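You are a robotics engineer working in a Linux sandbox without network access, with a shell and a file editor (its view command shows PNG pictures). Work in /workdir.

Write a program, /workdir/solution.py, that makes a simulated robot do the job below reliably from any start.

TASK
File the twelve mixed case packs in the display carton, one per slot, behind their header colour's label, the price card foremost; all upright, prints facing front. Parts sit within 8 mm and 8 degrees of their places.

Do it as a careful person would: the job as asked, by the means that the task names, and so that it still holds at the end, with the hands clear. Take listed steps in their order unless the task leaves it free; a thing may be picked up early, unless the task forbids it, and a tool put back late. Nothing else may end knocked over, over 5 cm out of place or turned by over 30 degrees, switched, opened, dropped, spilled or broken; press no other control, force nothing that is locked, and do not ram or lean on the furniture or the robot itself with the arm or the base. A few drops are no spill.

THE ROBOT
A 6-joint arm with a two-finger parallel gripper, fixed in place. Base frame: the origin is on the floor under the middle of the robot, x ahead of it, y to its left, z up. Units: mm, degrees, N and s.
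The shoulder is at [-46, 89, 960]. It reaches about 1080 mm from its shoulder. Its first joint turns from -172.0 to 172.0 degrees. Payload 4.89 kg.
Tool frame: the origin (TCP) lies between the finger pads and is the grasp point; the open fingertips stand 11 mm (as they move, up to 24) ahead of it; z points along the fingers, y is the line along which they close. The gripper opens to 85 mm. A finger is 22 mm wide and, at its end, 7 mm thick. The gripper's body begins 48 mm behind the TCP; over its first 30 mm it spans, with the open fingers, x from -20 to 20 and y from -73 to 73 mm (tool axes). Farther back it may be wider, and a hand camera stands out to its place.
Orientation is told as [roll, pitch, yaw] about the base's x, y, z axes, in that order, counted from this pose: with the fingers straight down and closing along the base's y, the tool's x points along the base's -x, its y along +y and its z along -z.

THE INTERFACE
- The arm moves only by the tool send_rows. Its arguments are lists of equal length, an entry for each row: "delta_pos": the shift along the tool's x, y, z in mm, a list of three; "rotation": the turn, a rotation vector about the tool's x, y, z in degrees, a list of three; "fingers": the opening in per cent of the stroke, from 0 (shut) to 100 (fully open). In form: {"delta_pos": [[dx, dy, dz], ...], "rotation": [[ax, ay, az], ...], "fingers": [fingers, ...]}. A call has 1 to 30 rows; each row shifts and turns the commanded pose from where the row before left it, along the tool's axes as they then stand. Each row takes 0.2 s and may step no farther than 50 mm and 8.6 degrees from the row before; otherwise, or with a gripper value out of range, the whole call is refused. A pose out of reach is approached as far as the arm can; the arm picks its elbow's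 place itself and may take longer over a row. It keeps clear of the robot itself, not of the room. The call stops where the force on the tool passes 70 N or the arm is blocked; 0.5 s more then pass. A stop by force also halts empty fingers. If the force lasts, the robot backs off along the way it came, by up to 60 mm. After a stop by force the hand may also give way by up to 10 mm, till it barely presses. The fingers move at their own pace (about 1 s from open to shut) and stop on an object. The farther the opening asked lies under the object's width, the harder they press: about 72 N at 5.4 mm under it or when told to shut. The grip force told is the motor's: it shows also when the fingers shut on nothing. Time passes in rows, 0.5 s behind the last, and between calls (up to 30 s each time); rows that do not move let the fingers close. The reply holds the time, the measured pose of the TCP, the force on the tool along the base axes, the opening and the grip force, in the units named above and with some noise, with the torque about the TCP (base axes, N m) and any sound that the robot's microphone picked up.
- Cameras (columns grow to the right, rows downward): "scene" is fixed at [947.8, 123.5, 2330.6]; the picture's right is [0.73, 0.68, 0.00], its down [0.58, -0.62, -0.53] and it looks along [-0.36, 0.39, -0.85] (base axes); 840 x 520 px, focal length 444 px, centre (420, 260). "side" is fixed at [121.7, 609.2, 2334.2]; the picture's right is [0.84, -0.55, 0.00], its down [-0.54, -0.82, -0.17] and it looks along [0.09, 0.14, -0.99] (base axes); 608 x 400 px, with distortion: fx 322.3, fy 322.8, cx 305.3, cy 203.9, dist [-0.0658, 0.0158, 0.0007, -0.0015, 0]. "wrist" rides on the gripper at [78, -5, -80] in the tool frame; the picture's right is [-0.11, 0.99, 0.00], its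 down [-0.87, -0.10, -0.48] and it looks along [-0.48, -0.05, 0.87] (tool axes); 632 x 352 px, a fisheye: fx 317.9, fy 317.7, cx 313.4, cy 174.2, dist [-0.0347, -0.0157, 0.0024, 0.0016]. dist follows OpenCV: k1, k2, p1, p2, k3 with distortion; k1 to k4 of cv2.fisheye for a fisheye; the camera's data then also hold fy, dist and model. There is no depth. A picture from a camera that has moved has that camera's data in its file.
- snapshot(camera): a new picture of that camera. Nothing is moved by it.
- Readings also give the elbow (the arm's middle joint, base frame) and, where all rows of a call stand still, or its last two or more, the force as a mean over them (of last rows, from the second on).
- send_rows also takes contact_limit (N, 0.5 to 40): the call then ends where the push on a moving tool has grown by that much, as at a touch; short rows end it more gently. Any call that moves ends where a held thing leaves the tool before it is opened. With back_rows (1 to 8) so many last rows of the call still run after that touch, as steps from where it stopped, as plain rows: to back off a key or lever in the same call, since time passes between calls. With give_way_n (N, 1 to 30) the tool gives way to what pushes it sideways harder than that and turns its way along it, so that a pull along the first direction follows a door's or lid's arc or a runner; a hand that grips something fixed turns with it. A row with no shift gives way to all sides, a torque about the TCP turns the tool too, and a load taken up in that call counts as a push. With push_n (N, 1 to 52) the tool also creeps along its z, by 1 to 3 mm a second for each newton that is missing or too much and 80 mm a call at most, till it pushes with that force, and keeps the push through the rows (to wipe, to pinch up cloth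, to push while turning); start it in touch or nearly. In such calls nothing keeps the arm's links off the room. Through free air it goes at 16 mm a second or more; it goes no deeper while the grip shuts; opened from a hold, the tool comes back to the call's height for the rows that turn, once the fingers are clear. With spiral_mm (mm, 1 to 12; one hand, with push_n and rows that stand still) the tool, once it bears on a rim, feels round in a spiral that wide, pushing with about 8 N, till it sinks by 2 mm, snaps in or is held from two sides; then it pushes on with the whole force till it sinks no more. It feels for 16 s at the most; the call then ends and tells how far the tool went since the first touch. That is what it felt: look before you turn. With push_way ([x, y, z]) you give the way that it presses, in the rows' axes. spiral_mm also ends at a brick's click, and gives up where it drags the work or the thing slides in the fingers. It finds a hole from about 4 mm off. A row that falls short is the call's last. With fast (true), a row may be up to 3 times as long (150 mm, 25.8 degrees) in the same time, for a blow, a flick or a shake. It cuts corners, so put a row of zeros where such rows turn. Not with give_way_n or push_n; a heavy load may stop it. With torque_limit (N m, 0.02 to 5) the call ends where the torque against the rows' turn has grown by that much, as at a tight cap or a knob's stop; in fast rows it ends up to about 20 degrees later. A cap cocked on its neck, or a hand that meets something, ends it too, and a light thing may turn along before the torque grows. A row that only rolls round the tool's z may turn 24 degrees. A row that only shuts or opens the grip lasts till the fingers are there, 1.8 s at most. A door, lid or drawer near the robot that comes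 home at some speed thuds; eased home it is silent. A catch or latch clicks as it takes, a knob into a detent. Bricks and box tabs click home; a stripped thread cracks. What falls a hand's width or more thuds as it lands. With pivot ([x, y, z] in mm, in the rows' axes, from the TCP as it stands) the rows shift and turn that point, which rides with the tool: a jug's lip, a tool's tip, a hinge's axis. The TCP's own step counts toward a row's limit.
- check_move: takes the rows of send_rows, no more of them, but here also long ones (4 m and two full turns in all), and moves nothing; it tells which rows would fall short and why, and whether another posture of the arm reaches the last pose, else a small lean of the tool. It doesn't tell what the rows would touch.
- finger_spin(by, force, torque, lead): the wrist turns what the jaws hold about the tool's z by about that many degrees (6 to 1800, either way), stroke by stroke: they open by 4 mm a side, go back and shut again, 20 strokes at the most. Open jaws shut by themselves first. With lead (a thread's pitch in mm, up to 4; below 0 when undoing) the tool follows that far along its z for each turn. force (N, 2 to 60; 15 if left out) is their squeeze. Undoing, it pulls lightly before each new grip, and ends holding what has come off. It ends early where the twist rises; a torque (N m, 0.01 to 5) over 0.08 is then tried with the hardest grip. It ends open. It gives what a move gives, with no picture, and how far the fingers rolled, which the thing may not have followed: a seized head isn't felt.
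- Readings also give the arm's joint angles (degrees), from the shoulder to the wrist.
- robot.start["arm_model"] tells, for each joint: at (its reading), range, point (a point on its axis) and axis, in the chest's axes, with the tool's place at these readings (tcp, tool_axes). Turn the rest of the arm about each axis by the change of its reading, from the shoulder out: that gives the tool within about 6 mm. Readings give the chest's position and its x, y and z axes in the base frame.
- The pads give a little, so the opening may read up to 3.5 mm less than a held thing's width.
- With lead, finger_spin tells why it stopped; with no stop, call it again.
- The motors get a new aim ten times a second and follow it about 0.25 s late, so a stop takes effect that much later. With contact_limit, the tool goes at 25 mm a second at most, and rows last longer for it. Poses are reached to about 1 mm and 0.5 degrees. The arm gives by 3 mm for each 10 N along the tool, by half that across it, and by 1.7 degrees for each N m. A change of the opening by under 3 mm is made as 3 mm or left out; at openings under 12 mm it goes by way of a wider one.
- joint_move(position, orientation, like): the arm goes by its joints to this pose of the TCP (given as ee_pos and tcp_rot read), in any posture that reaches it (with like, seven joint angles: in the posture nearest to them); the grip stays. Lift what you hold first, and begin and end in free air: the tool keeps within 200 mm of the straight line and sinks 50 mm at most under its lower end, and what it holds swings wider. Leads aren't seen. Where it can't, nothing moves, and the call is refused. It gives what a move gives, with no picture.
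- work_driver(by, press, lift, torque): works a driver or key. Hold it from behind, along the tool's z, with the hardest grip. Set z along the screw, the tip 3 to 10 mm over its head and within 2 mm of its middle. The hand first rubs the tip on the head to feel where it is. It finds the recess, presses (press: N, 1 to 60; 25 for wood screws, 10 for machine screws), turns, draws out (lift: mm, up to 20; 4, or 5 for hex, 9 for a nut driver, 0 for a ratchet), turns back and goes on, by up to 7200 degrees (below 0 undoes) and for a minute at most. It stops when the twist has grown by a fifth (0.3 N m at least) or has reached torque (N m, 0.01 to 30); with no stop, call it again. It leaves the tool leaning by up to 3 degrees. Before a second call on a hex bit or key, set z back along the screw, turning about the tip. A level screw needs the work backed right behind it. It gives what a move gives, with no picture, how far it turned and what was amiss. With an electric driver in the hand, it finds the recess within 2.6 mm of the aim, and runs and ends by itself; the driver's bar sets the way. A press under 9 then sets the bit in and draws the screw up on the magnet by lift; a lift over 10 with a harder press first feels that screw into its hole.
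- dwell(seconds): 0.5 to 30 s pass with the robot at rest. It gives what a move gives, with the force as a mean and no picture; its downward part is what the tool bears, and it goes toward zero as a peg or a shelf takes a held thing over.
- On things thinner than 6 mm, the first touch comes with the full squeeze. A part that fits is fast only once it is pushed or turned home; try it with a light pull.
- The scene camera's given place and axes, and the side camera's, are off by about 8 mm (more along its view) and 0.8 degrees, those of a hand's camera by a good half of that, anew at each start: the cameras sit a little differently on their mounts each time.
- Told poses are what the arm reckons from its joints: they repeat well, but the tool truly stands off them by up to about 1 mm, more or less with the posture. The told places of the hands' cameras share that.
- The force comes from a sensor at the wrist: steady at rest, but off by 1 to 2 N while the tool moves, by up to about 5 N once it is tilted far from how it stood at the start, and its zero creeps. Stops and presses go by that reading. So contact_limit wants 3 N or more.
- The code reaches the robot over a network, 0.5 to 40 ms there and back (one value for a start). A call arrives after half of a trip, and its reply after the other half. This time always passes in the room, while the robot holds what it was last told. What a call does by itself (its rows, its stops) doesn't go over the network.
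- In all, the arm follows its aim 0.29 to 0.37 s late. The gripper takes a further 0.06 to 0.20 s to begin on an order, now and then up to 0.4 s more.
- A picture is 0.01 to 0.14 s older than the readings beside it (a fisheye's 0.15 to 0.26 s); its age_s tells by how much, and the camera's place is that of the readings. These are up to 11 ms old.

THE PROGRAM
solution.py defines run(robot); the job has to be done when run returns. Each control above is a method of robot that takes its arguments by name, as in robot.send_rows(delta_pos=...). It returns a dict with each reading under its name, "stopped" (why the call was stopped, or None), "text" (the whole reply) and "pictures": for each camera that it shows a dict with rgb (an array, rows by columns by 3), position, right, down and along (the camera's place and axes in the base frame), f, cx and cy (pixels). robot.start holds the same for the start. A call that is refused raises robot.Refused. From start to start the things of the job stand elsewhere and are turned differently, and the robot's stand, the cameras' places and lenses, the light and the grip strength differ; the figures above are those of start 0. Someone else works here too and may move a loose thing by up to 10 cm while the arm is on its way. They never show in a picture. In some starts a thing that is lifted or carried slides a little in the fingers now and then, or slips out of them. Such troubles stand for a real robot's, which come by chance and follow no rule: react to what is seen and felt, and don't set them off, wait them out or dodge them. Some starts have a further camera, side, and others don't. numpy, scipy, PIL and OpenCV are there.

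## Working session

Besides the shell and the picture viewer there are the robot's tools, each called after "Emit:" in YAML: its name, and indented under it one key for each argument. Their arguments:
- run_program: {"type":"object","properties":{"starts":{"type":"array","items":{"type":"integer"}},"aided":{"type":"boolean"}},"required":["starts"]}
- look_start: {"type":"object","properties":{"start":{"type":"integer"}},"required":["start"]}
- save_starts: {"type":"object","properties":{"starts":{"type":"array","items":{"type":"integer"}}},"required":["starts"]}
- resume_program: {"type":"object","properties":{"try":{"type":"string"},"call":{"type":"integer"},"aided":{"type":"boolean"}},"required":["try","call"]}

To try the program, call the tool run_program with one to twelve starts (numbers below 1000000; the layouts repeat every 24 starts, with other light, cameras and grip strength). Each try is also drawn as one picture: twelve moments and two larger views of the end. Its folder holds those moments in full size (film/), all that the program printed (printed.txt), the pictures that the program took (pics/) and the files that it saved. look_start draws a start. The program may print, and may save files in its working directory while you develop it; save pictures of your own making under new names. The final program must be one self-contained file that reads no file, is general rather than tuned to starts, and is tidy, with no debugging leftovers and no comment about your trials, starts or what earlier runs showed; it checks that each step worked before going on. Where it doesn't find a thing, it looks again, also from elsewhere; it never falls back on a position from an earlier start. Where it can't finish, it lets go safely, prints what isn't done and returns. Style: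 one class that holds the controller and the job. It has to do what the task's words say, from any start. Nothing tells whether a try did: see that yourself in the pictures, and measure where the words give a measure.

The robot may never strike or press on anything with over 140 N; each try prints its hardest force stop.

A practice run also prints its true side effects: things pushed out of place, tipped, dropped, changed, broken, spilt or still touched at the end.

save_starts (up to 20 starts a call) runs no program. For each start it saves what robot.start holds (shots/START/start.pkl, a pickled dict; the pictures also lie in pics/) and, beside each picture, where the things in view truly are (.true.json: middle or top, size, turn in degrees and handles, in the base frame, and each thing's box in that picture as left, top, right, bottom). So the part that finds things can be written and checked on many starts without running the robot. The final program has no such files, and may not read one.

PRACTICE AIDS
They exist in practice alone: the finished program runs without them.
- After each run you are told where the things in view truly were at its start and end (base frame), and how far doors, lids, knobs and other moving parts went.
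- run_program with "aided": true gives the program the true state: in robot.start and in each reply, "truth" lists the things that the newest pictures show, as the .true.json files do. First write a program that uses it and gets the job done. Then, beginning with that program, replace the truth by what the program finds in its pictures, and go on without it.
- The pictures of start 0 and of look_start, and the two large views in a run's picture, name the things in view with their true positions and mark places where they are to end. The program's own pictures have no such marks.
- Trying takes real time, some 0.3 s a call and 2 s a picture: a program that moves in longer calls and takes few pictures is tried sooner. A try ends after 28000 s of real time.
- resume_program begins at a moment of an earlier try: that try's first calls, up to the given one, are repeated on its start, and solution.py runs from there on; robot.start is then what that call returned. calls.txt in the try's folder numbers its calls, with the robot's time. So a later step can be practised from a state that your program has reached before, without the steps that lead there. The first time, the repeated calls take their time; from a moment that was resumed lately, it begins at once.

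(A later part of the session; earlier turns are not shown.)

View /workdir/tmp/scene0.png

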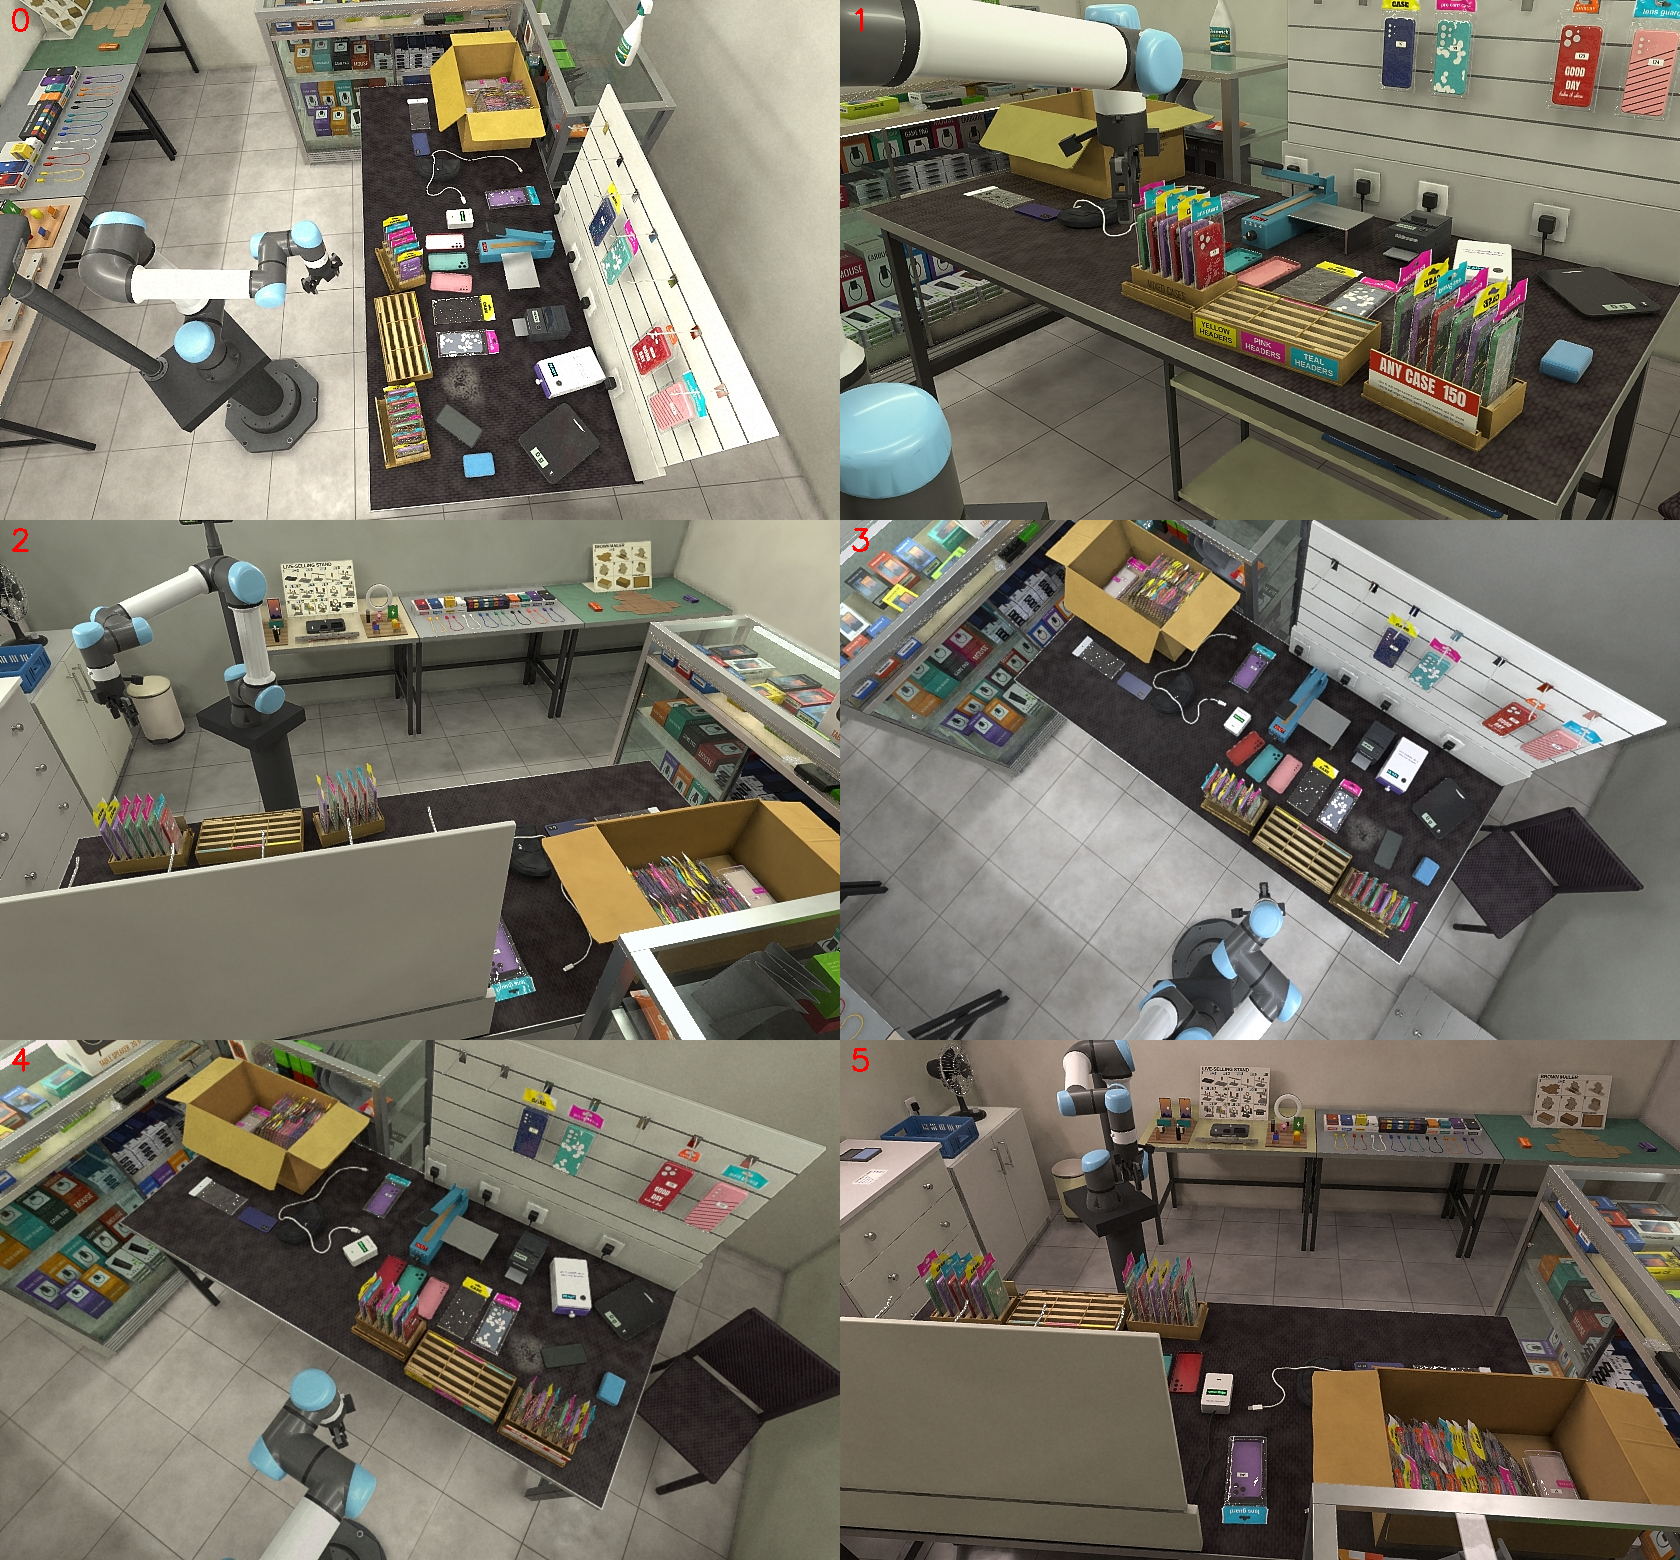

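```bash
cd /workdir && cat > solution.py <<'E'
import numpy as np, pickle, time
from scipy.spatial.transform import Rotation as Rot
R0=np.diag([-1.,1,-1])
def pose(r): return np.array(r['ee_pos'],float), Rot.from_euler('xyz',r['tcp_rot'],degrees=True).as_matrix()@R0
class C:
    def __init__(s,robot):
        s.r=robot; s.last=robot.start; s.p,s.R=pose(s.last); s.f=100
        w=robot.start['pictures']['wrist']
        s.cR=s.R.T@np.array([w['right'],w['down'],w['along']]).T; s.ct=s.R.T@(w['position']-s.p)
        s.pics=[]
    def goto(s,p,R,f=None,**k):
        if f is not None: s.f=f
        rv=Rot.from_matrix(s.R.T@R).as_rotvec(degrees=True)
        n=int(max(1,np.ceil(np.linalg.norm(p-s.p)/45),np.ceil(np.linalg.norm(rv)/8)))
        d=[];Rc=s.R
        for i in range(n):
            d.append((Rc.T@(p-s.p)/n).tolist()); Rc=Rc@Rot.from_rotvec(rv/n,degrees=True).as_matrix()
        for i in range(0,n,30):
            m=len(d[i:i+30])
            s.last=s.r.send_rows(delta_pos=d[i:i+30],rotation=[(rv/n).tolist()]*m,fingers=[s.f]*m,**k)
        s.p,s.R=np.array(p,float),R
        pm,Rm=pose(s.last)
        print('goto',np.round(p),'err',np.round(pm-p,1),np.round(Rot.from_matrix(Rm@R.T).as_rotvec(degrees=True),2),s.last['stopped'],s.last['time'],s.last['joint angles'],list(s.last['pictures']))
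    def snap(s):
        r=s.r.snapshot(camera='wrist'); s.pics.append(r); return r
    def look(s,target,yaw,elev,dist):
        R=Rot.from_euler('ZY',[yaw,-(61-elev)],degrees=True).as_matrix()@R0
        cam=np.array(target)-R@s.cR[:,2]*dist
        s.goto(cam-R@s.ct,R); return s.snap()
def run(robot):
    c=C(robot)
    print(c.cR,c.ct)
    T=robot.start['truth']
    D=[t for t in T if t['name']=='display carton'][0]
    P=sorted([t for t in T if 'pack' in t['name']],key=lambda t:t['centre'][0]-t['centre'][1])
    L=np.mean([t['centre'] for t in P[:6]],0);Rr=np.mean([t['centre'] for t in P[-6:]],0)
    d=np.array(D['centre']);y=D['yaw']+90
    c.goto(c.p+[0,0,120],c.R)
    print(c.last['text'])
    r=c.look(d,y,65,560); print(r['text'])
    c.look(d,y,90,520)
    c.look(d,y,90,260)
    c.look(d,y,45,280)
    c.look(d,y,70,480)
    c.look(d,y-90,70,420)
    c.look(d,y,70,480)
    for X in (L,Rr):
        X=X+[0,0,100]
        c.look(X,y,90,260)
        c.look(X,y+60,50,260)
        c.look(X,y+90,60,260)
        c.look(X,y,50,260)
        c.look(X-[0,0,80],y,30,330)
        c.look(X,y,50,260)
        c.look(X,y-60,50,260)
        c.look(X,y-90,60,260)
    pickle.dump(c.pics,open('pics.pkl','wb'))
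E
```

```text
(no output)
```

Emit:
run_program:
  starts: [3]
  aided: true

```text
start 3: the program ran to its end; ended at 50 s after 47 calls; force stops 0; side effects: none; picture: runs/004_start3/film.png
truly, at the start (base frame, mm): yellow-topped case pack middle [185.0, 825.0, 874.0], turned 54.0 degrees; teal-topped case pack middle [756.0, 335.0, 874.0], turned 53.0 degrees; pink-topped case pack middle [785.0, 313.0, 874.0], turned 53.0 degrees; pink-topped case pack middle [244.0, 782.0, 874.0], turned 54.0 degrees; yellow-topped case pack middle [274.0, 760.0, 874.0], turned 54.0 degrees; teal-topped case pack middle [156.0, 846.0, 874.0], turned 54.0 degrees; pink-topped case pack middle [698.0, 380.0, 874.0], turned -127.0 degrees; yellow-topped case pack middle [215.0, 803.0, 874.0], turned -126.0 degrees; teal-topped case pack middle [640.0, 424.0, 874.0], turned -127.0 degrees; yellow-topped case pack middle [728.0, 357.0, 874.0], turned -127.0 degrees; teal-topped case pack middle [670.0, 402.0, 874.0], turned -127.0 degrees; pink-topped case pack middle [303.0, 739.0, 874.0], turned -126.0 degrees; price card middle [661.0, 295.0, 796.0], turned -37.0 degrees; display carton middle [475.0, 570.0, 773.0], turned -39.0 degrees
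truly, at the end (base frame, mm): yellow-topped case pack middle [185.0, 825.0, 874.0], turned 54.0 degrees; teal-topped case pack middle [756.0, 335.0, 874.0], turned 53.0 degrees; pink-topped case pack middle [785.0, 313.0, 874.0], turned 53.0 degrees; pink-topped case pack middle [244.0, 782.0, 874.0], turned 54.0 degrees; yellow-topped case pack middle [274.0, 760.0, 874.0], turned 54.0 degrees; teal-topped case pack middle [156.0, 846.0, 874.0], turned 54.0 degrees; pink-topped case pack middle [698.0, 380.0, 874.0], turned -127.0 degrees; yellow-topped case pack middle [215.0, 803.0, 874.0], turned -126.0 degrees; teal-topped case pack middle [640.0, 424.0, 874.0], turned -127.0 degrees; yellow-topped case pack middle [728.0, 357.0, 874.0], turned -127.0 degrees; teal-topped case pack middle [670.0, 402.0, 874.0], turned -127.0 degrees; pink-topped case pack middle [303.0, 739.0, 874.0], turned -126.0 degrees; price card middle [661.0, 295.0, 796.0], turned -37.0 degrees; delivery carton middle [704.0, 351.0, 773.0], turned -37.0 degrees
o [414. 483. 911.] err [-11.3 -14.7 -11.5] [ 5.21 -4.21  0.2 ] None 9.0 [38.4, 14.7, 0.0, 122.2, 159.1, 85.1, -11.8] []
goto [ 418.  474. 1129.] err [-28.  -35.4 -13.8] [ 5.39 -4.62  0.02] None 10.7 [39.2, 6.6, 0.0, 86.6, 91.4, 90.6, -11.9] []
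goto [ 397.  615. 1073.] err [-24.  -29.8  -2. ] [ 5.13 -4.35 -0.25] None 13.8 [46.8, 17.8, 0.0, 82.0, 105.9, 80.7, 86.0] []
goto [ 418.  474. 1129.] err [-27.4 -35.  -14.1] [ 5.2  -4.22 -0.1 ] None 16.8 [39.1, 6.9, 0.0, 86.2, 90.9, 90.5, -11.8] []
goto [ 249.  807. 1126.] err [  3.6 -99.    0.1] [ 8.44 -6.58  0.02] None 19.3 [62.9, 57.6, 0.0, 1.9, 41.6, 86.1, 11.3] []
goto [ 264.  720. 1106.] err [  7.  -95.9  -9.6] [ 8.68 -6.74  0.16] None 21.8 [56.5, 11.8, 0.0, 90.2, 119.3, 81.8, -54.3] []
goto [ 277.  762. 1118.] err [  4.5 -98.1  -2.7] [ 8.47 -6.7   0.1 ] None 23.4 [60.7, 21.0, 0.0, 72.3, 104.1, 90.7, -80.5] []
goto [ 184.  726. 1106.] err [  7.  -95.7 -18.5] [ 8.41 -6.61 -0.34] None 26.5 [68.7, 10.5, 0.0, 94.5, 125.8, 96.4, 16.9] []
goto [ 122.  645. 1024.] err [ 17.4 -82.1 -35.3] [ 8.58 -6.57 -0.06] None 27.8 [74.9, 8.1, 0.0, 126.4, 173.9, 105.5, 18.6] []
goto [ 184.  726. 1106.] err [  6.8 -95.5 -18.3] [ 8.24 -6.82 -0.23] None 29.1 [68.8, 10.6, 0.0, 94.4, 125.6, 96.6, 16.8] []
goto [ 149.  799. 1106.] err [  6.4 -96.  -11.6] [ 8.4  -6.59 -0.23] None 31.3 [76.6, 24.3, 0.0, 72.0, 106.9, 105.4, 85.3] []
goto [ 182.  823. 1118.] err [  5.4 -98.   -4.5] [ 8.26 -6.48 -0.23] None 32.8 [71.0, 27.4, 0.0, 63.0, 100.0, 94.4, 110.0] []
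goto [ 732.  383. 1126.] err [  3.5 -99.8  -5.6] [ 8.59 -6.71  0.02] None 36.8 [15.6, 50.6, 0.0, 17.3, 53.0, 100.2, -34.1] []
goto [ 747.  296. 1106.] err [  6.6 -96.4 -15.9] [ 8.61 -6.89 -0.15] None 39.3 [-1.1, 26.4, 0.0, 67.5, 96.4, 71.1, -112.5] []
goto [ 760.  338. 1118.] err [  4.7 -98.   -8.9] [ 8.32 -6.57  0.1 ] None 40.8 [5.7, 29.0, 0.0, 60.6, 96.3, 81.7, -135.0] []
goto [ 667.  302. 1106.] err [  7.3 -95.8 -24.2] [ 8.55 -6.44  0.01] None 43.9 [0.2, 11.2, 0.0, 92.8, 117.9, 73.1, -48.7] []
goto [ 606.  221. 1024.] err [ 16.7 -82.3 -41.4] [ 8.39 -6.8   0.  ] None 45.1 [-15.2, 6.5, 0.0, 123.8, 150.1, 52.5, -59.4] []
goto [ 667.  302. 1106.] err [  6.6 -95.3 -24.4] [ 8.2  -6.4   0.06] None 46.4 [0.4, 11.1, 0.0, 92.8, 117.8, 73.5, -48.6] []
goto [ 633.  375. 1106.] err [  6.8 -95.7 -18. ] [ 8.47 -6.78  0.11] None 48.7 [12.7, 10.0, 0.0, 93.9, 122.6, 87.5, 23.0] []
goto [ 665.  399. 1118.] err [  4.8 -98.  -11. ] [ 8.35 -6.53 -0.03] None 50.2 [12.8, 18.5, 0.0, 76.4, 103.8, 84.1, 52.3] []
```

```bash
cd /workdir; ls runs/004_start3 runs/004_start3/pics | head -40; head -c 3500 runs/004_start3/printed.txt; head -20 runs/004_start3/calls.txt | cut -c1-200
```

```text
runs/004_start3:
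calls.txt
film
film.png
pics
pics.pkl
printed.txt
solution.py

runs/004_start3/pics:
000_scene.json
000_scene.png
000_side.json
000_side.png
000_wrist.json
000_wrist.png
003_wrist.json
003_wrist.png
005_wrist.json
005_wrist.png
008_wrist.json
008_wrist.png
010_wrist.json
010_wrist.png
012_wrist.json
012_wrist.png
015_wrist.json
015_wrist.png
017_wrist.json
017_wrist.png
020_wrist.json
020_wrist.png
022_wrist.json
022_wrist.png
024_wrist.json
024_wrist.png
027_wrist.json
027_wrist.png
029_wrist.json
029_wrist.png
[[ 0.0025 -0.8625 -0.506 ]
 [ 0.9986 -0.0241  0.046 ]
 [-0.0518 -0.5055  0.8613]] [ 77.9  -5.7 -79.4]
goto [ 315.  397. 1205.] err [-0.6 -0.3  0.5] [ 0.1 -0.1  0. ] None 1.3 [40.8, -4.8, 0.0, 85.5, 80.8, 90.0, 40.8] []
time: 1.3
ee_pos: [314.0, 396.5, 1205.1]
tcp_rot: [0.1, -0.1, 0.0]
wrist_force: [0.5, 0.2, 0.2]
ft_torque: [-0.02, 0.09, -0.03]
grip_width: 85.2
grasp_force: 0.1
joint angles: [40.8, -4.8, 0.0, 85.5, 80.8, 90.0, 40.8]
elbow: [27.9, -17.9, 1383.1]
joints allow a turn about the tool's z of: [130.0, -210.0]
chest position: [0.1, 0.1, 959.8]
chest axes: [[1.0, 0.0, 0.0], [0.0, 1.0, 0.0], [0.0, 0.0, 1.0]]
goto [ 379.  420. 1189.] err [ 0.1 -0.3  0.2] [-0.14 -0.01  0.01] None 3.3 [38.5, 5.4, 0.0, 76.6, 78.0, 91.0, -12.5] []
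taken
goto [ 500.  571. 1185.] err [-32.3 -40.    0.5] [ 5.33 -4.55  0.09] None 5.0 [42.3, 51.6, 0.0, 3.6, 33.5, 93.5, -8.1] []
goto [494. 584. 925.] err [-13.8 -17.3   2.7] [ 5.09 -4.36  0.09] None 7.0 [43.5, 46.2, 0.0, 53.2, 77.3, 93.0, -6.9] []
goto [414. 483. 911.] err [-11.3 -14.7 -11.5] [ 5.21 -4.21  0.2 ] None 9.0 [38.4, 14.7, 0.0, 122.2, 159.1, 85.1, -11.8] []
goto [ 418.  474. 1129.] err [-28.  -35.4 -13.8] [ 5.39 -4.62  0.02] None 10.7 [39.2, 6.6, 0.0, 86.6, 91.4, 90.6, -11.9] []
goto [ 397.  615. 1073.] err [-24.  -29.8  -2. ] [ 5.13 -4.35 -0.25] None 13.8 [46.8, 17.8, 0.0, 82.0, 105.9, 80.7, 86.0] []
goto [ 418.  474. 1129.] err [-27.4 -35.  -14.1] [ 5.2  -4.22 -0.1 ] None 16.8 [39.1, 6.9, 0.0, 86.2, 90.9, 90.5, -11.8] []
goto [ 249.  807. 1126.] err [  3.6 -99.    0.1] [ 8.44 -6.58  0.02] None 19.3 [62.9, 57.6, 0.0, 1.9, 41.6, 86.1, 11.3] []
goto [ 264.  720. 1106.] err [  7.  -95.9  -9.6] [ 8.68 -6.74  0.16] None 21.8 [56.5, 11.8, 0.0, 90.2, 119.3, 81.8, -54.3] []
goto [ 277.  762. 1118.] err [  4.5 -98.1  -2.7] [ 8.47 -6.7   0.1 ] None 23.4 [60.7, 21.0, 0.0, 72.3, 104.1, 90.7, -80.5] []
goto [ 184.  726. 1106.] err [  7.  -95.7 -18.5] [ 8.41 -6.61 -0.34] None 26.5 [68.7, 10.5, 0.0, 94.5, 125.8, 96.4, 16.9] []
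goto [ 122.  645. 1024.] err [ 17.4 -82.1 -35.3] [ 8.58 -6.57 -0.06] None 27.8 [74.9, 8.1, 0.0, 126.4, 173.9, 105.5, 18.6] []
goto [ 184.  726. 1106.] err [  6.8 -95.5 -18.3] [ 8.24 -6.82 -0.23] None 29.1 [68.8, 10.6, 0.0, 94.4, 125.6, 96.6, 16.8] []
goto [ 149.  799. 1106.] err [  6.4 -96.  -11.6] [ 8.4  -6.59 -0.23] None 31.3 [76.6, 24.3, 0.0, 72.0, 106.9, 105.4, 85.3] []
goto [ 182.  823. 1118.] err [  5.4 -98.   -4.5] [ 8.26 -6.48 -0.23] None 32.8 [71.0, 27.4, 0.0, 63.0, 100.0, 94.4, 110.0] []
goto [ 732.  383. 1126.] err [  3.5 -99.8  -5.6] [ 8.59 -6.71  0.02] None 36.8 [15.6, 50.6, 0.0, 17.3, 53.0, 100.2, -34.1] []
goto [ 747.  296. 1106.] err [  6.6 -96.4 -15.9] [ 8.61 -6.89 -0.15] None 39.3 [-1.1, 26.4, 0.0, 67.5, 96.4, 71.1, -112.5] []
goto [ 760.  338. 1118.] err [  4.7 -98.   -8.9] [ 8.32 -6.57  0.1 ] None 40.8 [5.7, 29.0, 0.0, 60.6, 96.3, 81.7, -135.0] []
goto [ 667.  302. 1106.] err [  7.3 -95.8 -24.2] [ 8.55 -6.44  0.01] None 43.9 [0.2, 11.2, 0.0, 92.8, 117.9, 73.1, -48.7] []
goto [ 606.  221. 1024.] err [ 16.7 -82.3 -41.4] [ 8.39 -6.8   0.  ] None 45.1 [-15.2, 6.5, 0.0, 123.8, 150.1, 52.5, -59.4] []
goto [ 667.  302. 1106.] err [  6.6 -95.3 -24.4] [ 8.2  -6.4   0.06] None 46.4 [0.4, 11.1, 0.0, 92.8, 117.8, 73.5, -48.6] []
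goto [ 633.  375. 1106.] err [  6.8 -95.7 -18. ] [ 8.47 -6.78  0.11] None 48.7 [12.7, 10.0, 0.0, 93.9, 122.6, 87.5, 23.0] []
goto [ 665.  399. 1118.] err [  4.8 -98.  -11. ] [ 8.35 -6.53 -0.03] None 50.2 [12.8, 18.5, 0.0, 76.4, 103.8, 84.1, 52.3] []
1 1.3 s send_rows
2 3.3 s send_rows
3 3.4 s snapshot
4 5.0 s send_rows
5 5.0 s snapshot
6 7.0 s send_rows
7 7.0 s snapshot
8 9.0 s send_rows
9 9.0 s snapshot
10 10.7 s send_rows
11 10.7 s snapshot
12 13.8 s send_rows
13 13.8 s snapshot
14 16.8 s send_rows
15 16.8 s snapshot
16 19.3 s send_rows
17 19.3 s snapshot
18 21.8 s send_rows
19 21.8 s snapshot
20 23.4 s send_rows
```

```bash
cd /workdir && cat > sheet.py <<'E'
import sys,cv2,numpy as np,glob,os
def sheet(files,out,cols=3,scale=1.0):
    ims=[]
    for f in files:
        im=cv2.imread(f) if isinstance(f,str) else f.copy()
        im=cv2.resize(im,None,fx=scale,fy=scale,interpolation=cv2.INTER_CUBIC)
        if isinstance(f,str): cv2.putText(im,os.path.basename(f)[:3],(5,20),0,0.6,(0,255,0),2)
        ims.append(im)
    h=max(i.shape[0] for i in ims);w=max(i.shape[1] for i in ims)
    ims=[cv2.copyMakeBorder(i,0,h-i.shape[0],0,w-i.shape[1],0) for i in ims]
    while len(ims)%cols: ims.append(np.zeros_like(ims[0]))
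    cv2.imwrite(out,np.vstack([np.hstack(ims[k:k+cols]) for k in range(0,len(ims),cols)]))
if __name__=='__main__':
    d=sys.argv[1];fs=sorted(glob.glob(d+'/pics/*_wrist.png'),key=lambda f:int(os.path.basename(f).split('_')[0]))
    idx=eval(sys.argv[2]); sheet([fs[i] for i in idx],'tmp/s.png',int(sys.argv[3]),float(sys.argv[4]))
E
python3 sheet.py runs/004_start3 "range(1,13)" 3 1
```

```text
(no output)
```

View /workdir/tmp/s.png

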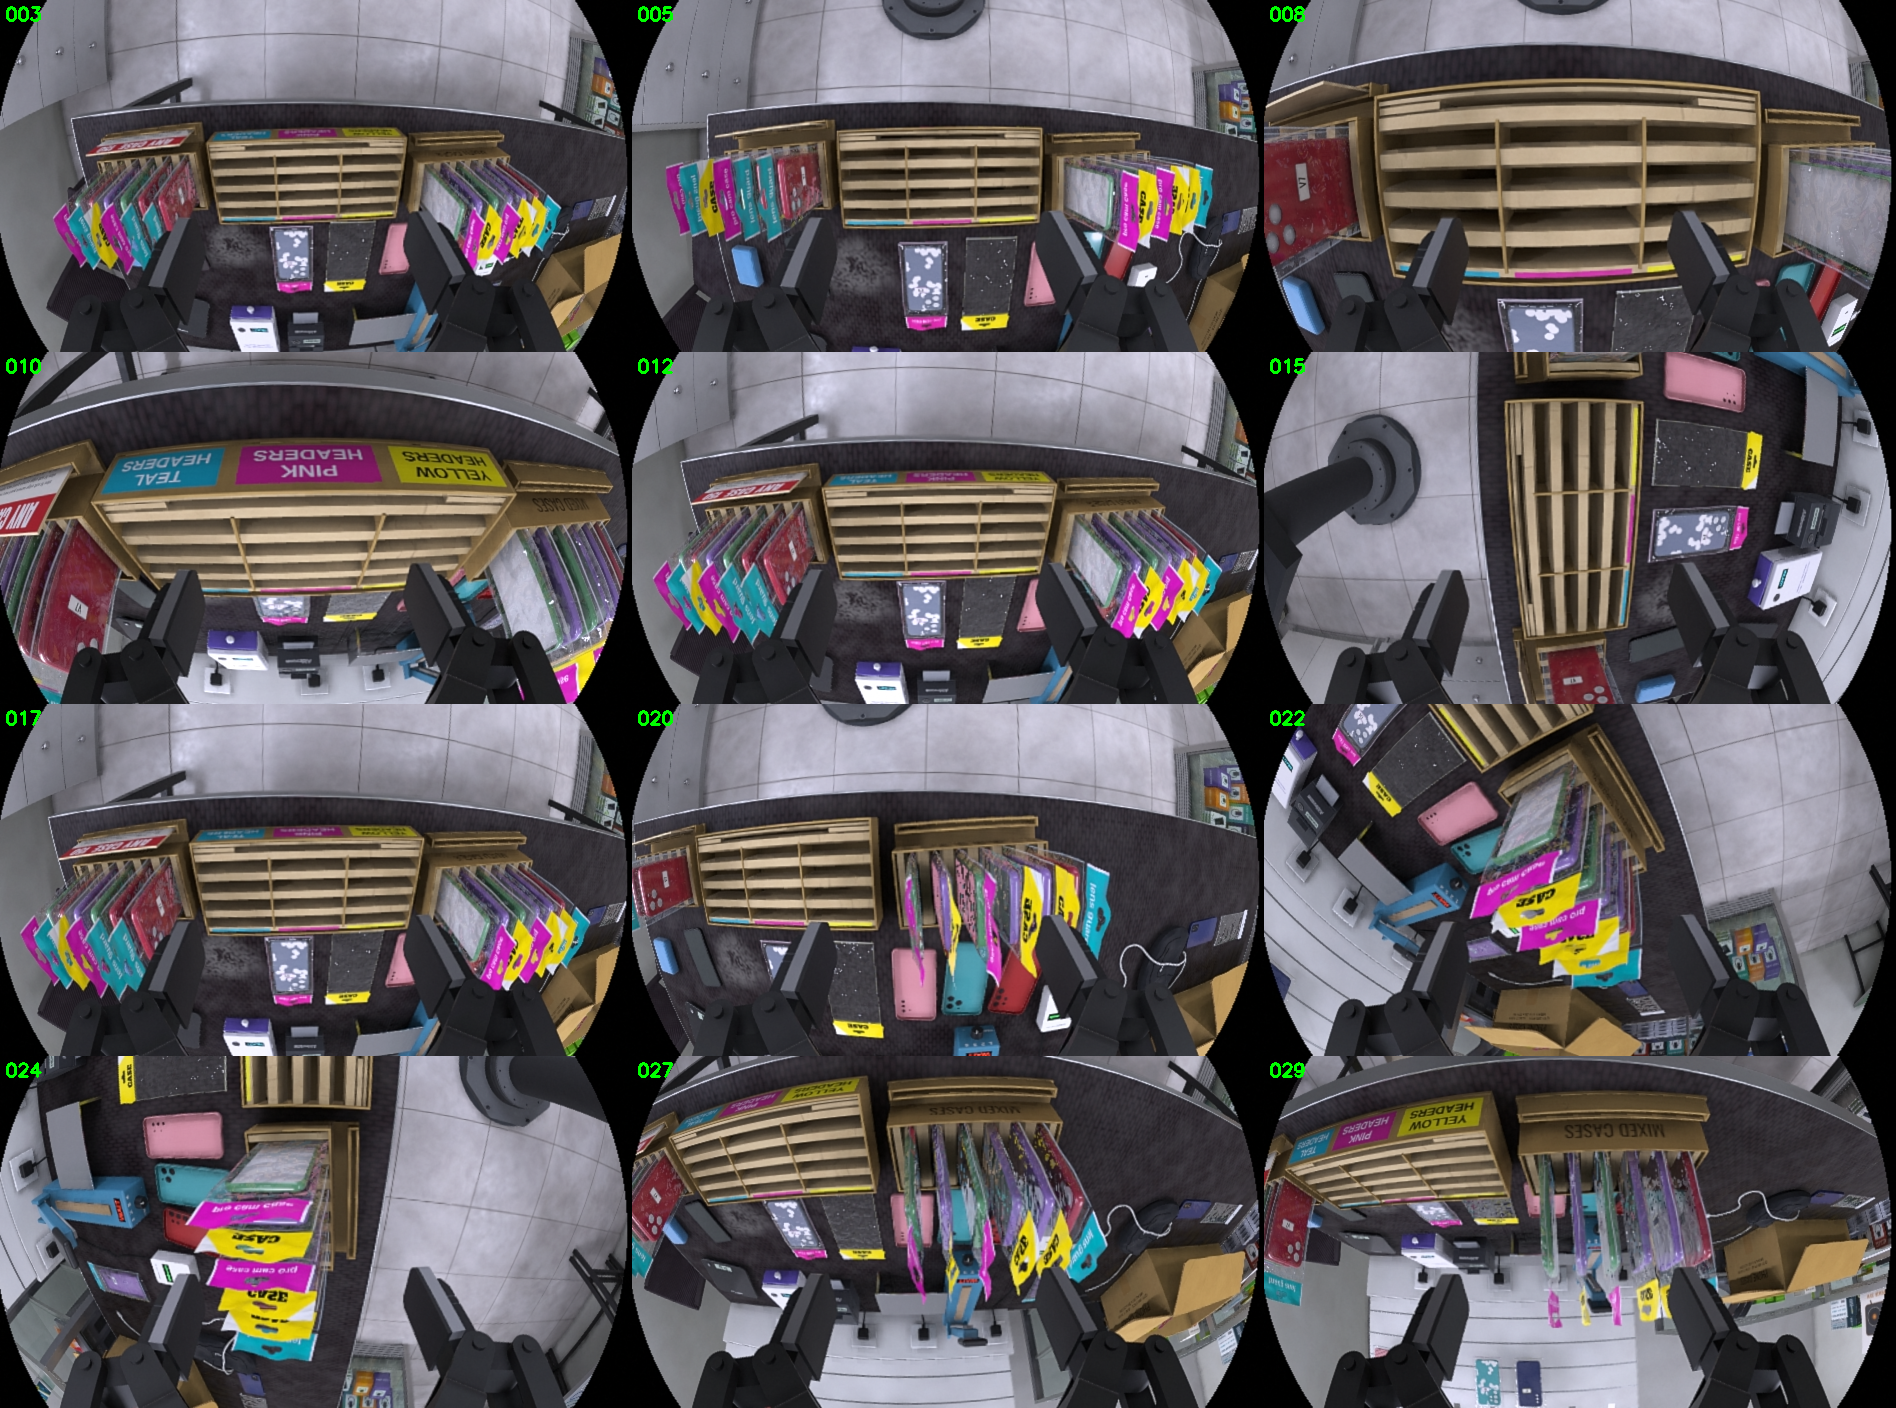

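```bash
cd /workdir && python3 - <<'E'
import cv2,numpy as np
from sheet import sheet
a=[cv2.imread(f'runs/004_start3/pics/{n}_wrist.png')[::-1,::-1] for n in ('008','020')]
sheet(a,'tmp/s.png',1,2.6)
E
python3 - <<'E'
import cv2,glob
import sys; sys.path.insert(0,'/workdir')
from sheet import sheet
fs=sorted(glob.glob('/workdir/runs/004_start3/pics/*_wrist.png'))
sheet([cv2.imread(f)[::-1,::-1] for f in fs[14:23]],'/workdir/tmp/s2.png',3,1)
E
```

```text
(no output)
```

View /workdir/tmp/s.png

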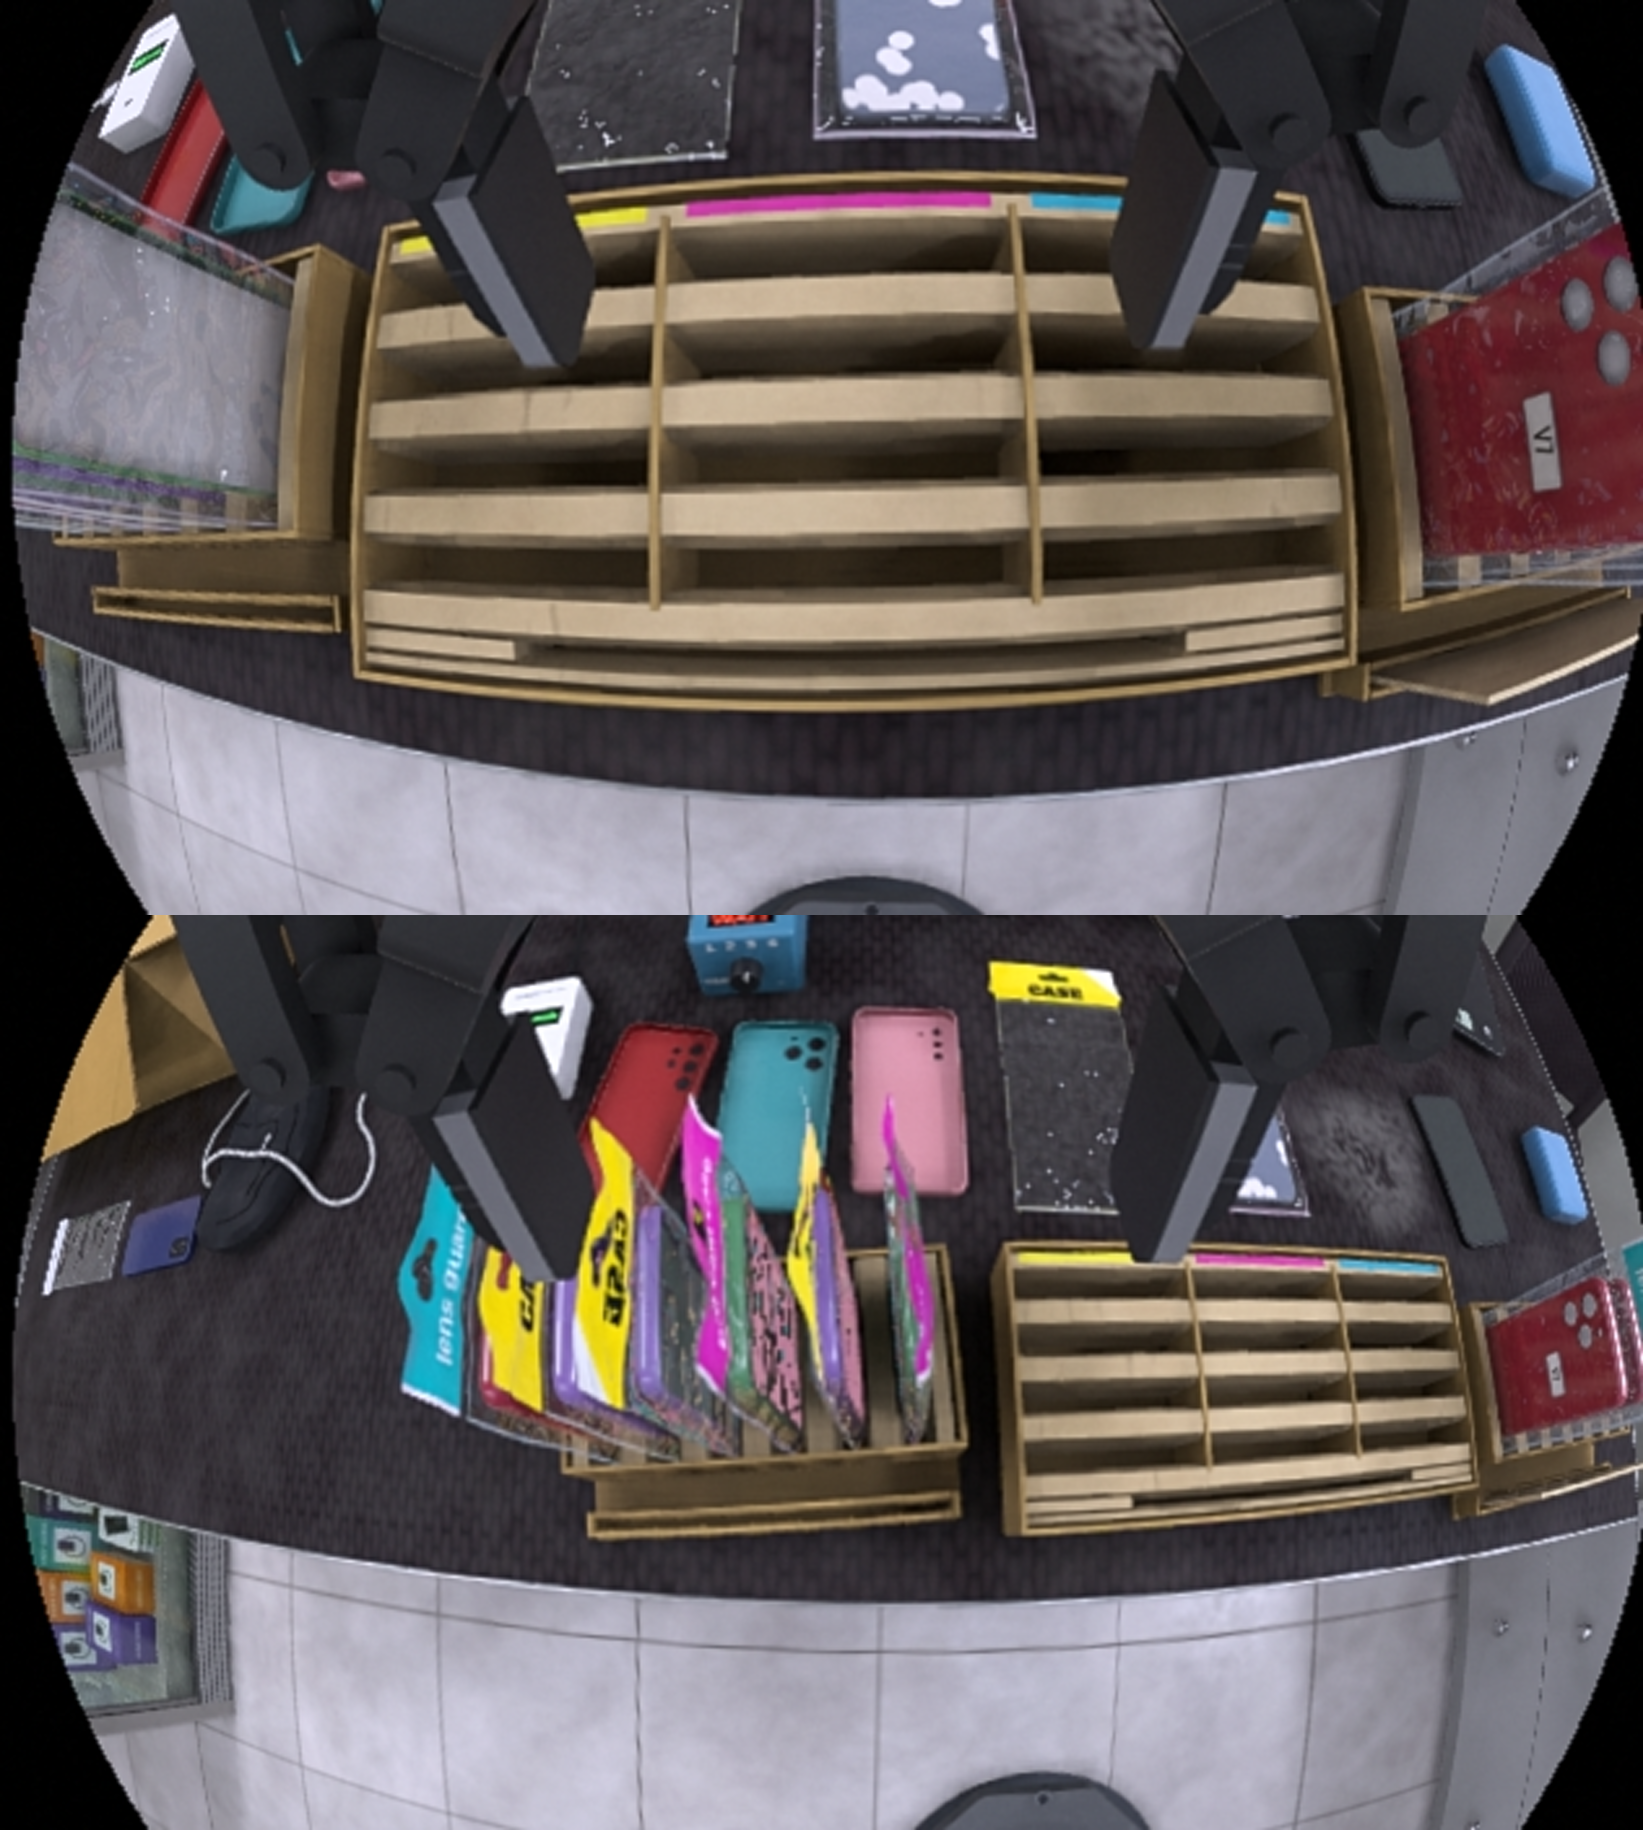

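View /workdir/tmp/s2.png

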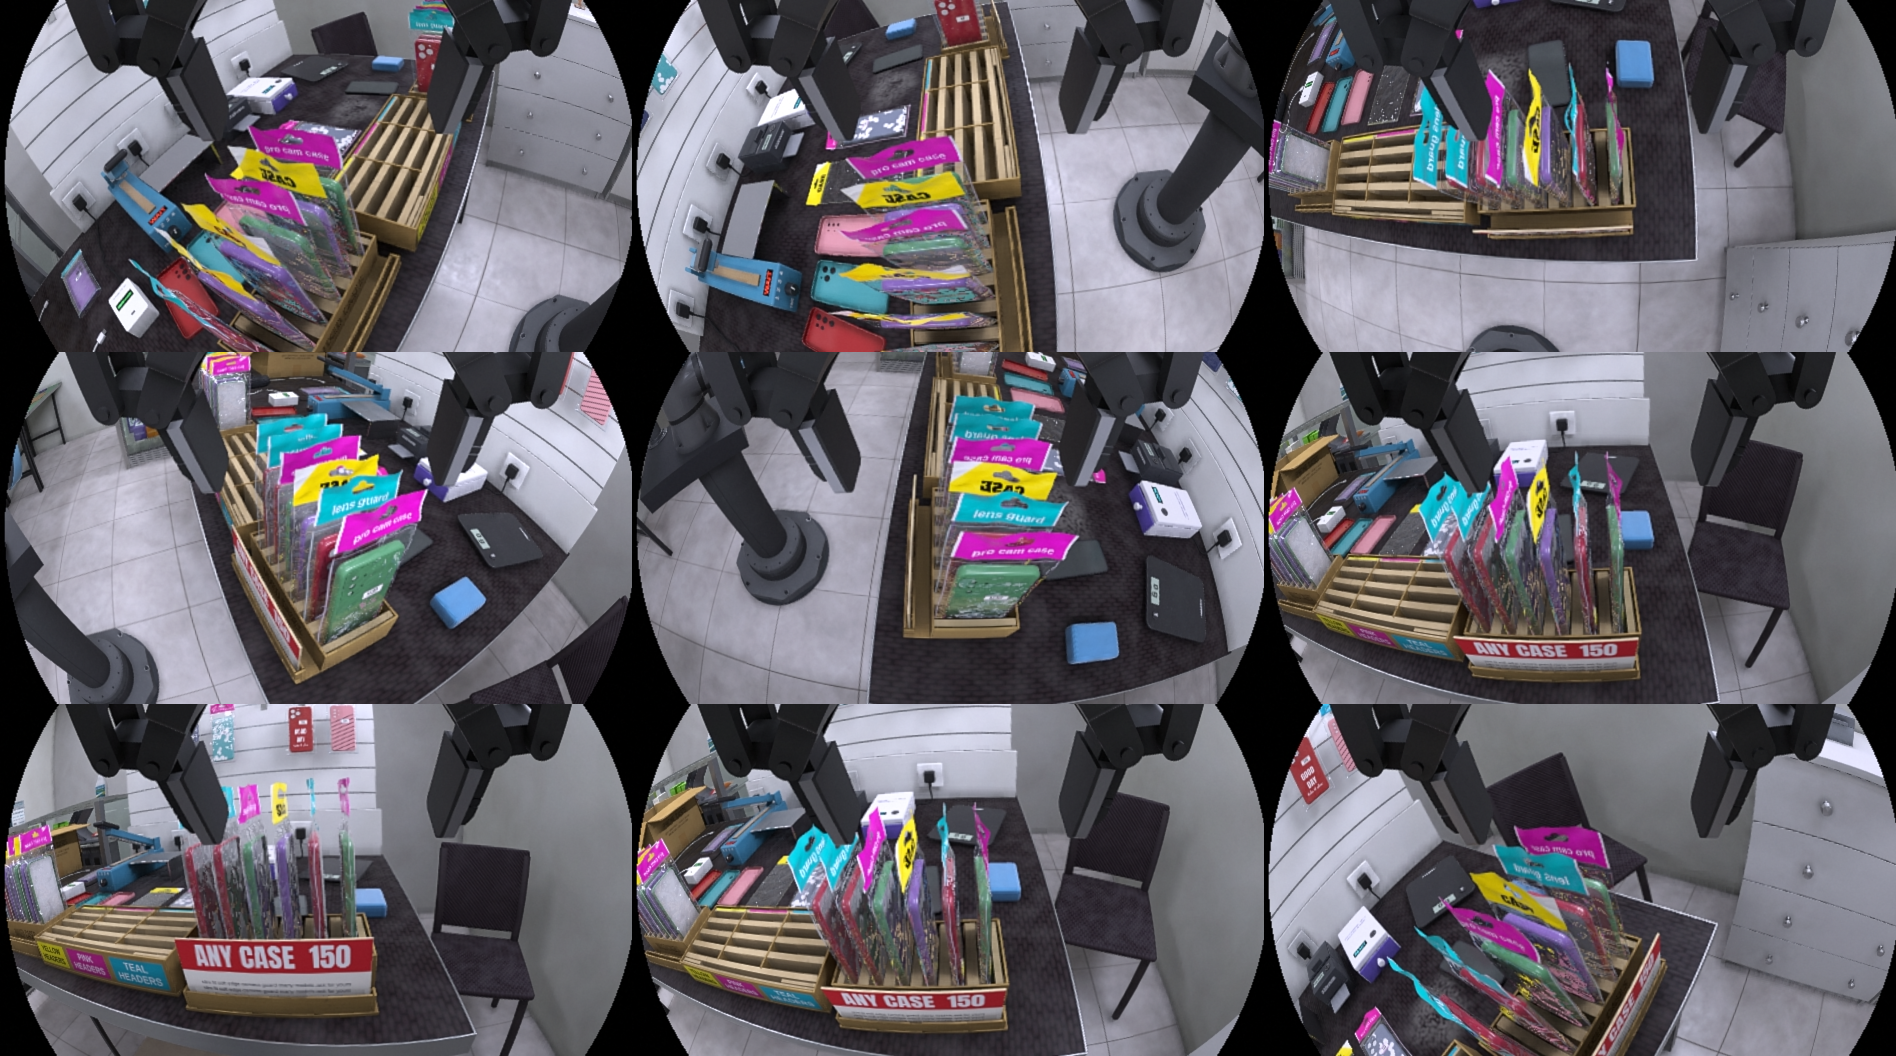

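```bash
cd /workdir && grep -o '{"name": "[^"]*", "centre": [^}]*"yaw": -47[^}]*}' shots/8/pics/*.true.json; cat shots/*/pics/*.true.json | grep -o '"name": "[^"]*"' | sort | uniq -c
cat > dev.py <<'E'
import numpy as np,cv2,pickle
from scipy.spatial.transform import Rotation as Rot
from scipy.optimize import least_squares
class Cam:
    def __init__(s,p,corr=np.zeros(6)):
        s.pic=p; s.rgb=p['rgb']
        R=np.array([p['right'],p['down'],p['along']]).T
        u,_,v=np.linalg.svd(R); s.R0=u@v; s.t0=np.array(p['position'],float)
        s.f=np.array([p['f'],p.get('fy',p['f'])]); s.c=np.array([p['cx'],p['cy']]); s.k=p.get('dist'); s.set(corr)
    def set(s,corr):
        s.R=s.R0@Rot.from_rotvec(corr[3:],degrees=True).as_matrix(); s.t=s.t0+s.R0@corr[:3]
    def proj(s,P):
        q=(np.asarray(P)-s.t)@s.R
        r=np.hypot(q[...,0],q[...,1])+1e-9; th=np.arctan2(r,q[...,2]); t2=th*th;k=s.k
        d=th*(1+t2*(k[0]+t2*(k[1]+t2*(k[2]+t2*k[3]))))
        return q[...,:2]*(d/r)[...,None]*s.f+s.c
    def ray(s,uv):
        m=(np.asarray(uv)-s.c)/s.f; d=np.linalg.norm(m,axis=-1)+1e-12; th=d.copy();k=s.k
        for _ in range(12):
            t2=th*th; th=d/(1+t2*(k[0]+t2*(k[1]+t2*(k[2]+t2*k[3]))))
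        q=np.concatenate([m*(np.sin(th)/d)[...,None],np.cos(th)[...,None]],-1)
        return q@s.R.T
    def rect(s,o,a,b,ar,br,res):
        A,B=np.meshgrid(np.arange(ar[0],ar[1],res),np.arange(br[1],br[0],-res))
        uv=s.proj(np.array(o)+A[...,None]*a+B[...,None]*b).astype(np.float32)
        return cv2.remap(s.rgb,uv[...,0],uv[...,1],cv2.INTER_CUBIC)
def siftcal(cams,verbose=True):
    sift=cv2.SIFT_create(contrastThreshold=0.02,enable_precise_upscale=True);F=[]
    for c in cams:
        k,d=sift.detectAndCompute(cv2.cvtColor(c.rgb,cv2.COLOR_RGB2GRAY),None);F.append((np.array([x.pt for x in k]),d))
    M=[];bf=cv2.BFMatcher()
    for i in range(len(cams)):
        for j in range(i):
            if np.linalg.norm(cams[i].t-cams[j].t)<20: continue
            m=[(a.queryIdx,a.trainIdx) for a,b in bf.knnMatch(F[i][1],F[j][1],k=2) if a.distance<0.7*b.distance]
            if not m: continue
            m=np.array(m);a=F[i][0][m[:,0]];b=F[j][0][m[:,1]];ok=np.linalg.norm(a-b,axis=1)>3
            if ok.sum()>5: M.append((i,j,a[ok],b[ok]))
    def res(x):
        for c in cams:c.set(x)
        o=[]
        for i,j,a,b in M:
            ra,rb=cams[i].ray(a),cams[j].ray(b);t=cams[i].t-cams[j].t
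            na=np.cross(t,ra);nb=np.cross(t,rb)
            o.append(300*np.sum(na*rb,1)/np.sqrt((na**2).sum(1)+(nb**2).sum(1)))
        return np.concatenate(o)
    x=np.zeros(6)
    for sc in (3,1,0.4): x=least_squares(res,x,loss='cauchy',f_scale=sc,diff_step=None).x
    r=res(x)
    if verbose: print('cal',x.round(2),len(r),np.median(abs(r)))
    return x
def axes(yaw):
    y=np.radians(yaw); return np.array([np.cos(y),np.sin(y),0]),np.array([-np.sin(y),np.cos(y),0])
def grid(im,ar,br,res,step=10):
    im=np.ascontiguousarray(im[:,:,::-1])
    for a in range(int(np.ceil(ar[0]/step))*step,int(ar[1]),step):
        x=int(round((a-ar[0])/res)); cv2.line(im,(x,0),(x,8),(0,255,0),1)
        if a%(2*step)==0: cv2.putText(im,str(a),(x-12,20),0,0.35,(0,255,0),1)
    for b in range(int(np.ceil(br[0]/step))*step,int(br[1]),step):
        y=int(round((br[1]-b)/res)); cv2.line(im,(0,y),(8,y),(0,255,0),1); cv2.line(im,(im.shape[1]//2-4,y),(im.shape[1]//2+4,y),(0,255,0),1);cv2.putText(im,str(b),(10,y+4),0,0.35,(0,255,0),1)
    return im
E
python3 - <<'E'
from dev import *
P=pickle.load(open('runs/004_start3/pics.pkl','rb'))
print(P[0].keys())
cams=[Cam(p['pictures']['wrist']) for p in P]
x=siftcal(cams)
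print(siftcal(cams[:11]),siftcal(cams[11:]))
np.save('tmp/cal3.npy',x)
for c in cams:c.set(x)
a,b=axes(-39)
ims=[grid(cams[i].rect([475,570,804],a,b,(-200,200),(-100,100),0.3),(-200,200),(-100,100),0.3) for i in (2,5)]
cv2.imwrite('tmp/s.png',np.vstack(ims))
E
```

```text
shots/8/pics/000_scene.true.json:{"name": "packed phone case", "centre": [726.0, 728.0, 764.0], "size": [97.0, 224.0, 11.0], "yaw": -47.0, "tilt": 0, "foot_top_z": [758.0, 769.0], "box": [257, 357, 296, 406]}
shots/8/pics/000_side.true.json:{"name": "packed phone case", "centre": [726.0, 728.0, 764.0], "size": [97.0, 224.0, 11.0], "yaw": -47.0, "tilt": 0, "foot_top_z": [758.0, 769.0], "box": [346, 227, 394, 244]}
shots/8/pics/000_wrist.true.json:{"name": "packed phone case", "centre": [726.0, 728.0, 764.0], "size": [97.0, 224.0, 11.0], "yaw": -47.0, "tilt": 0, "foot_top_z": [758.0, 769.0], "box": [398, 242, 496, 314]}
     36 "name": "delivery carton"
     42 "name": "display carton"
      3 "name": "packed phone case"
    288 "name": "pink-topped case pack"
     72 "name": "price card"
    288 "name": "teal-topped case pack"
    288 "name": "yellow-topped case pack"
dict_keys(['stopped', 'text', 'taken', 'truth', 'pictures'])
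cal [ 2.23 -3.12  1.2   0.03  0.33  0.03] 9408 10.921345694726972
cal [ 2.14 -2.8   0.2  -0.    0.27  0.13] 3353 1.219855406416218
cal [ 1.88 -2.99  1.78  0.1   0.39 -0.07] 2283 22.677800203731156
[ 2.14318181 -2.80378985  0.19768928 -0.00313931  0.27343216  0.12614239] [ 1.88109647 -2.99239739  1.78003827  0.10025029  0.38700443 -0.07477076]
```

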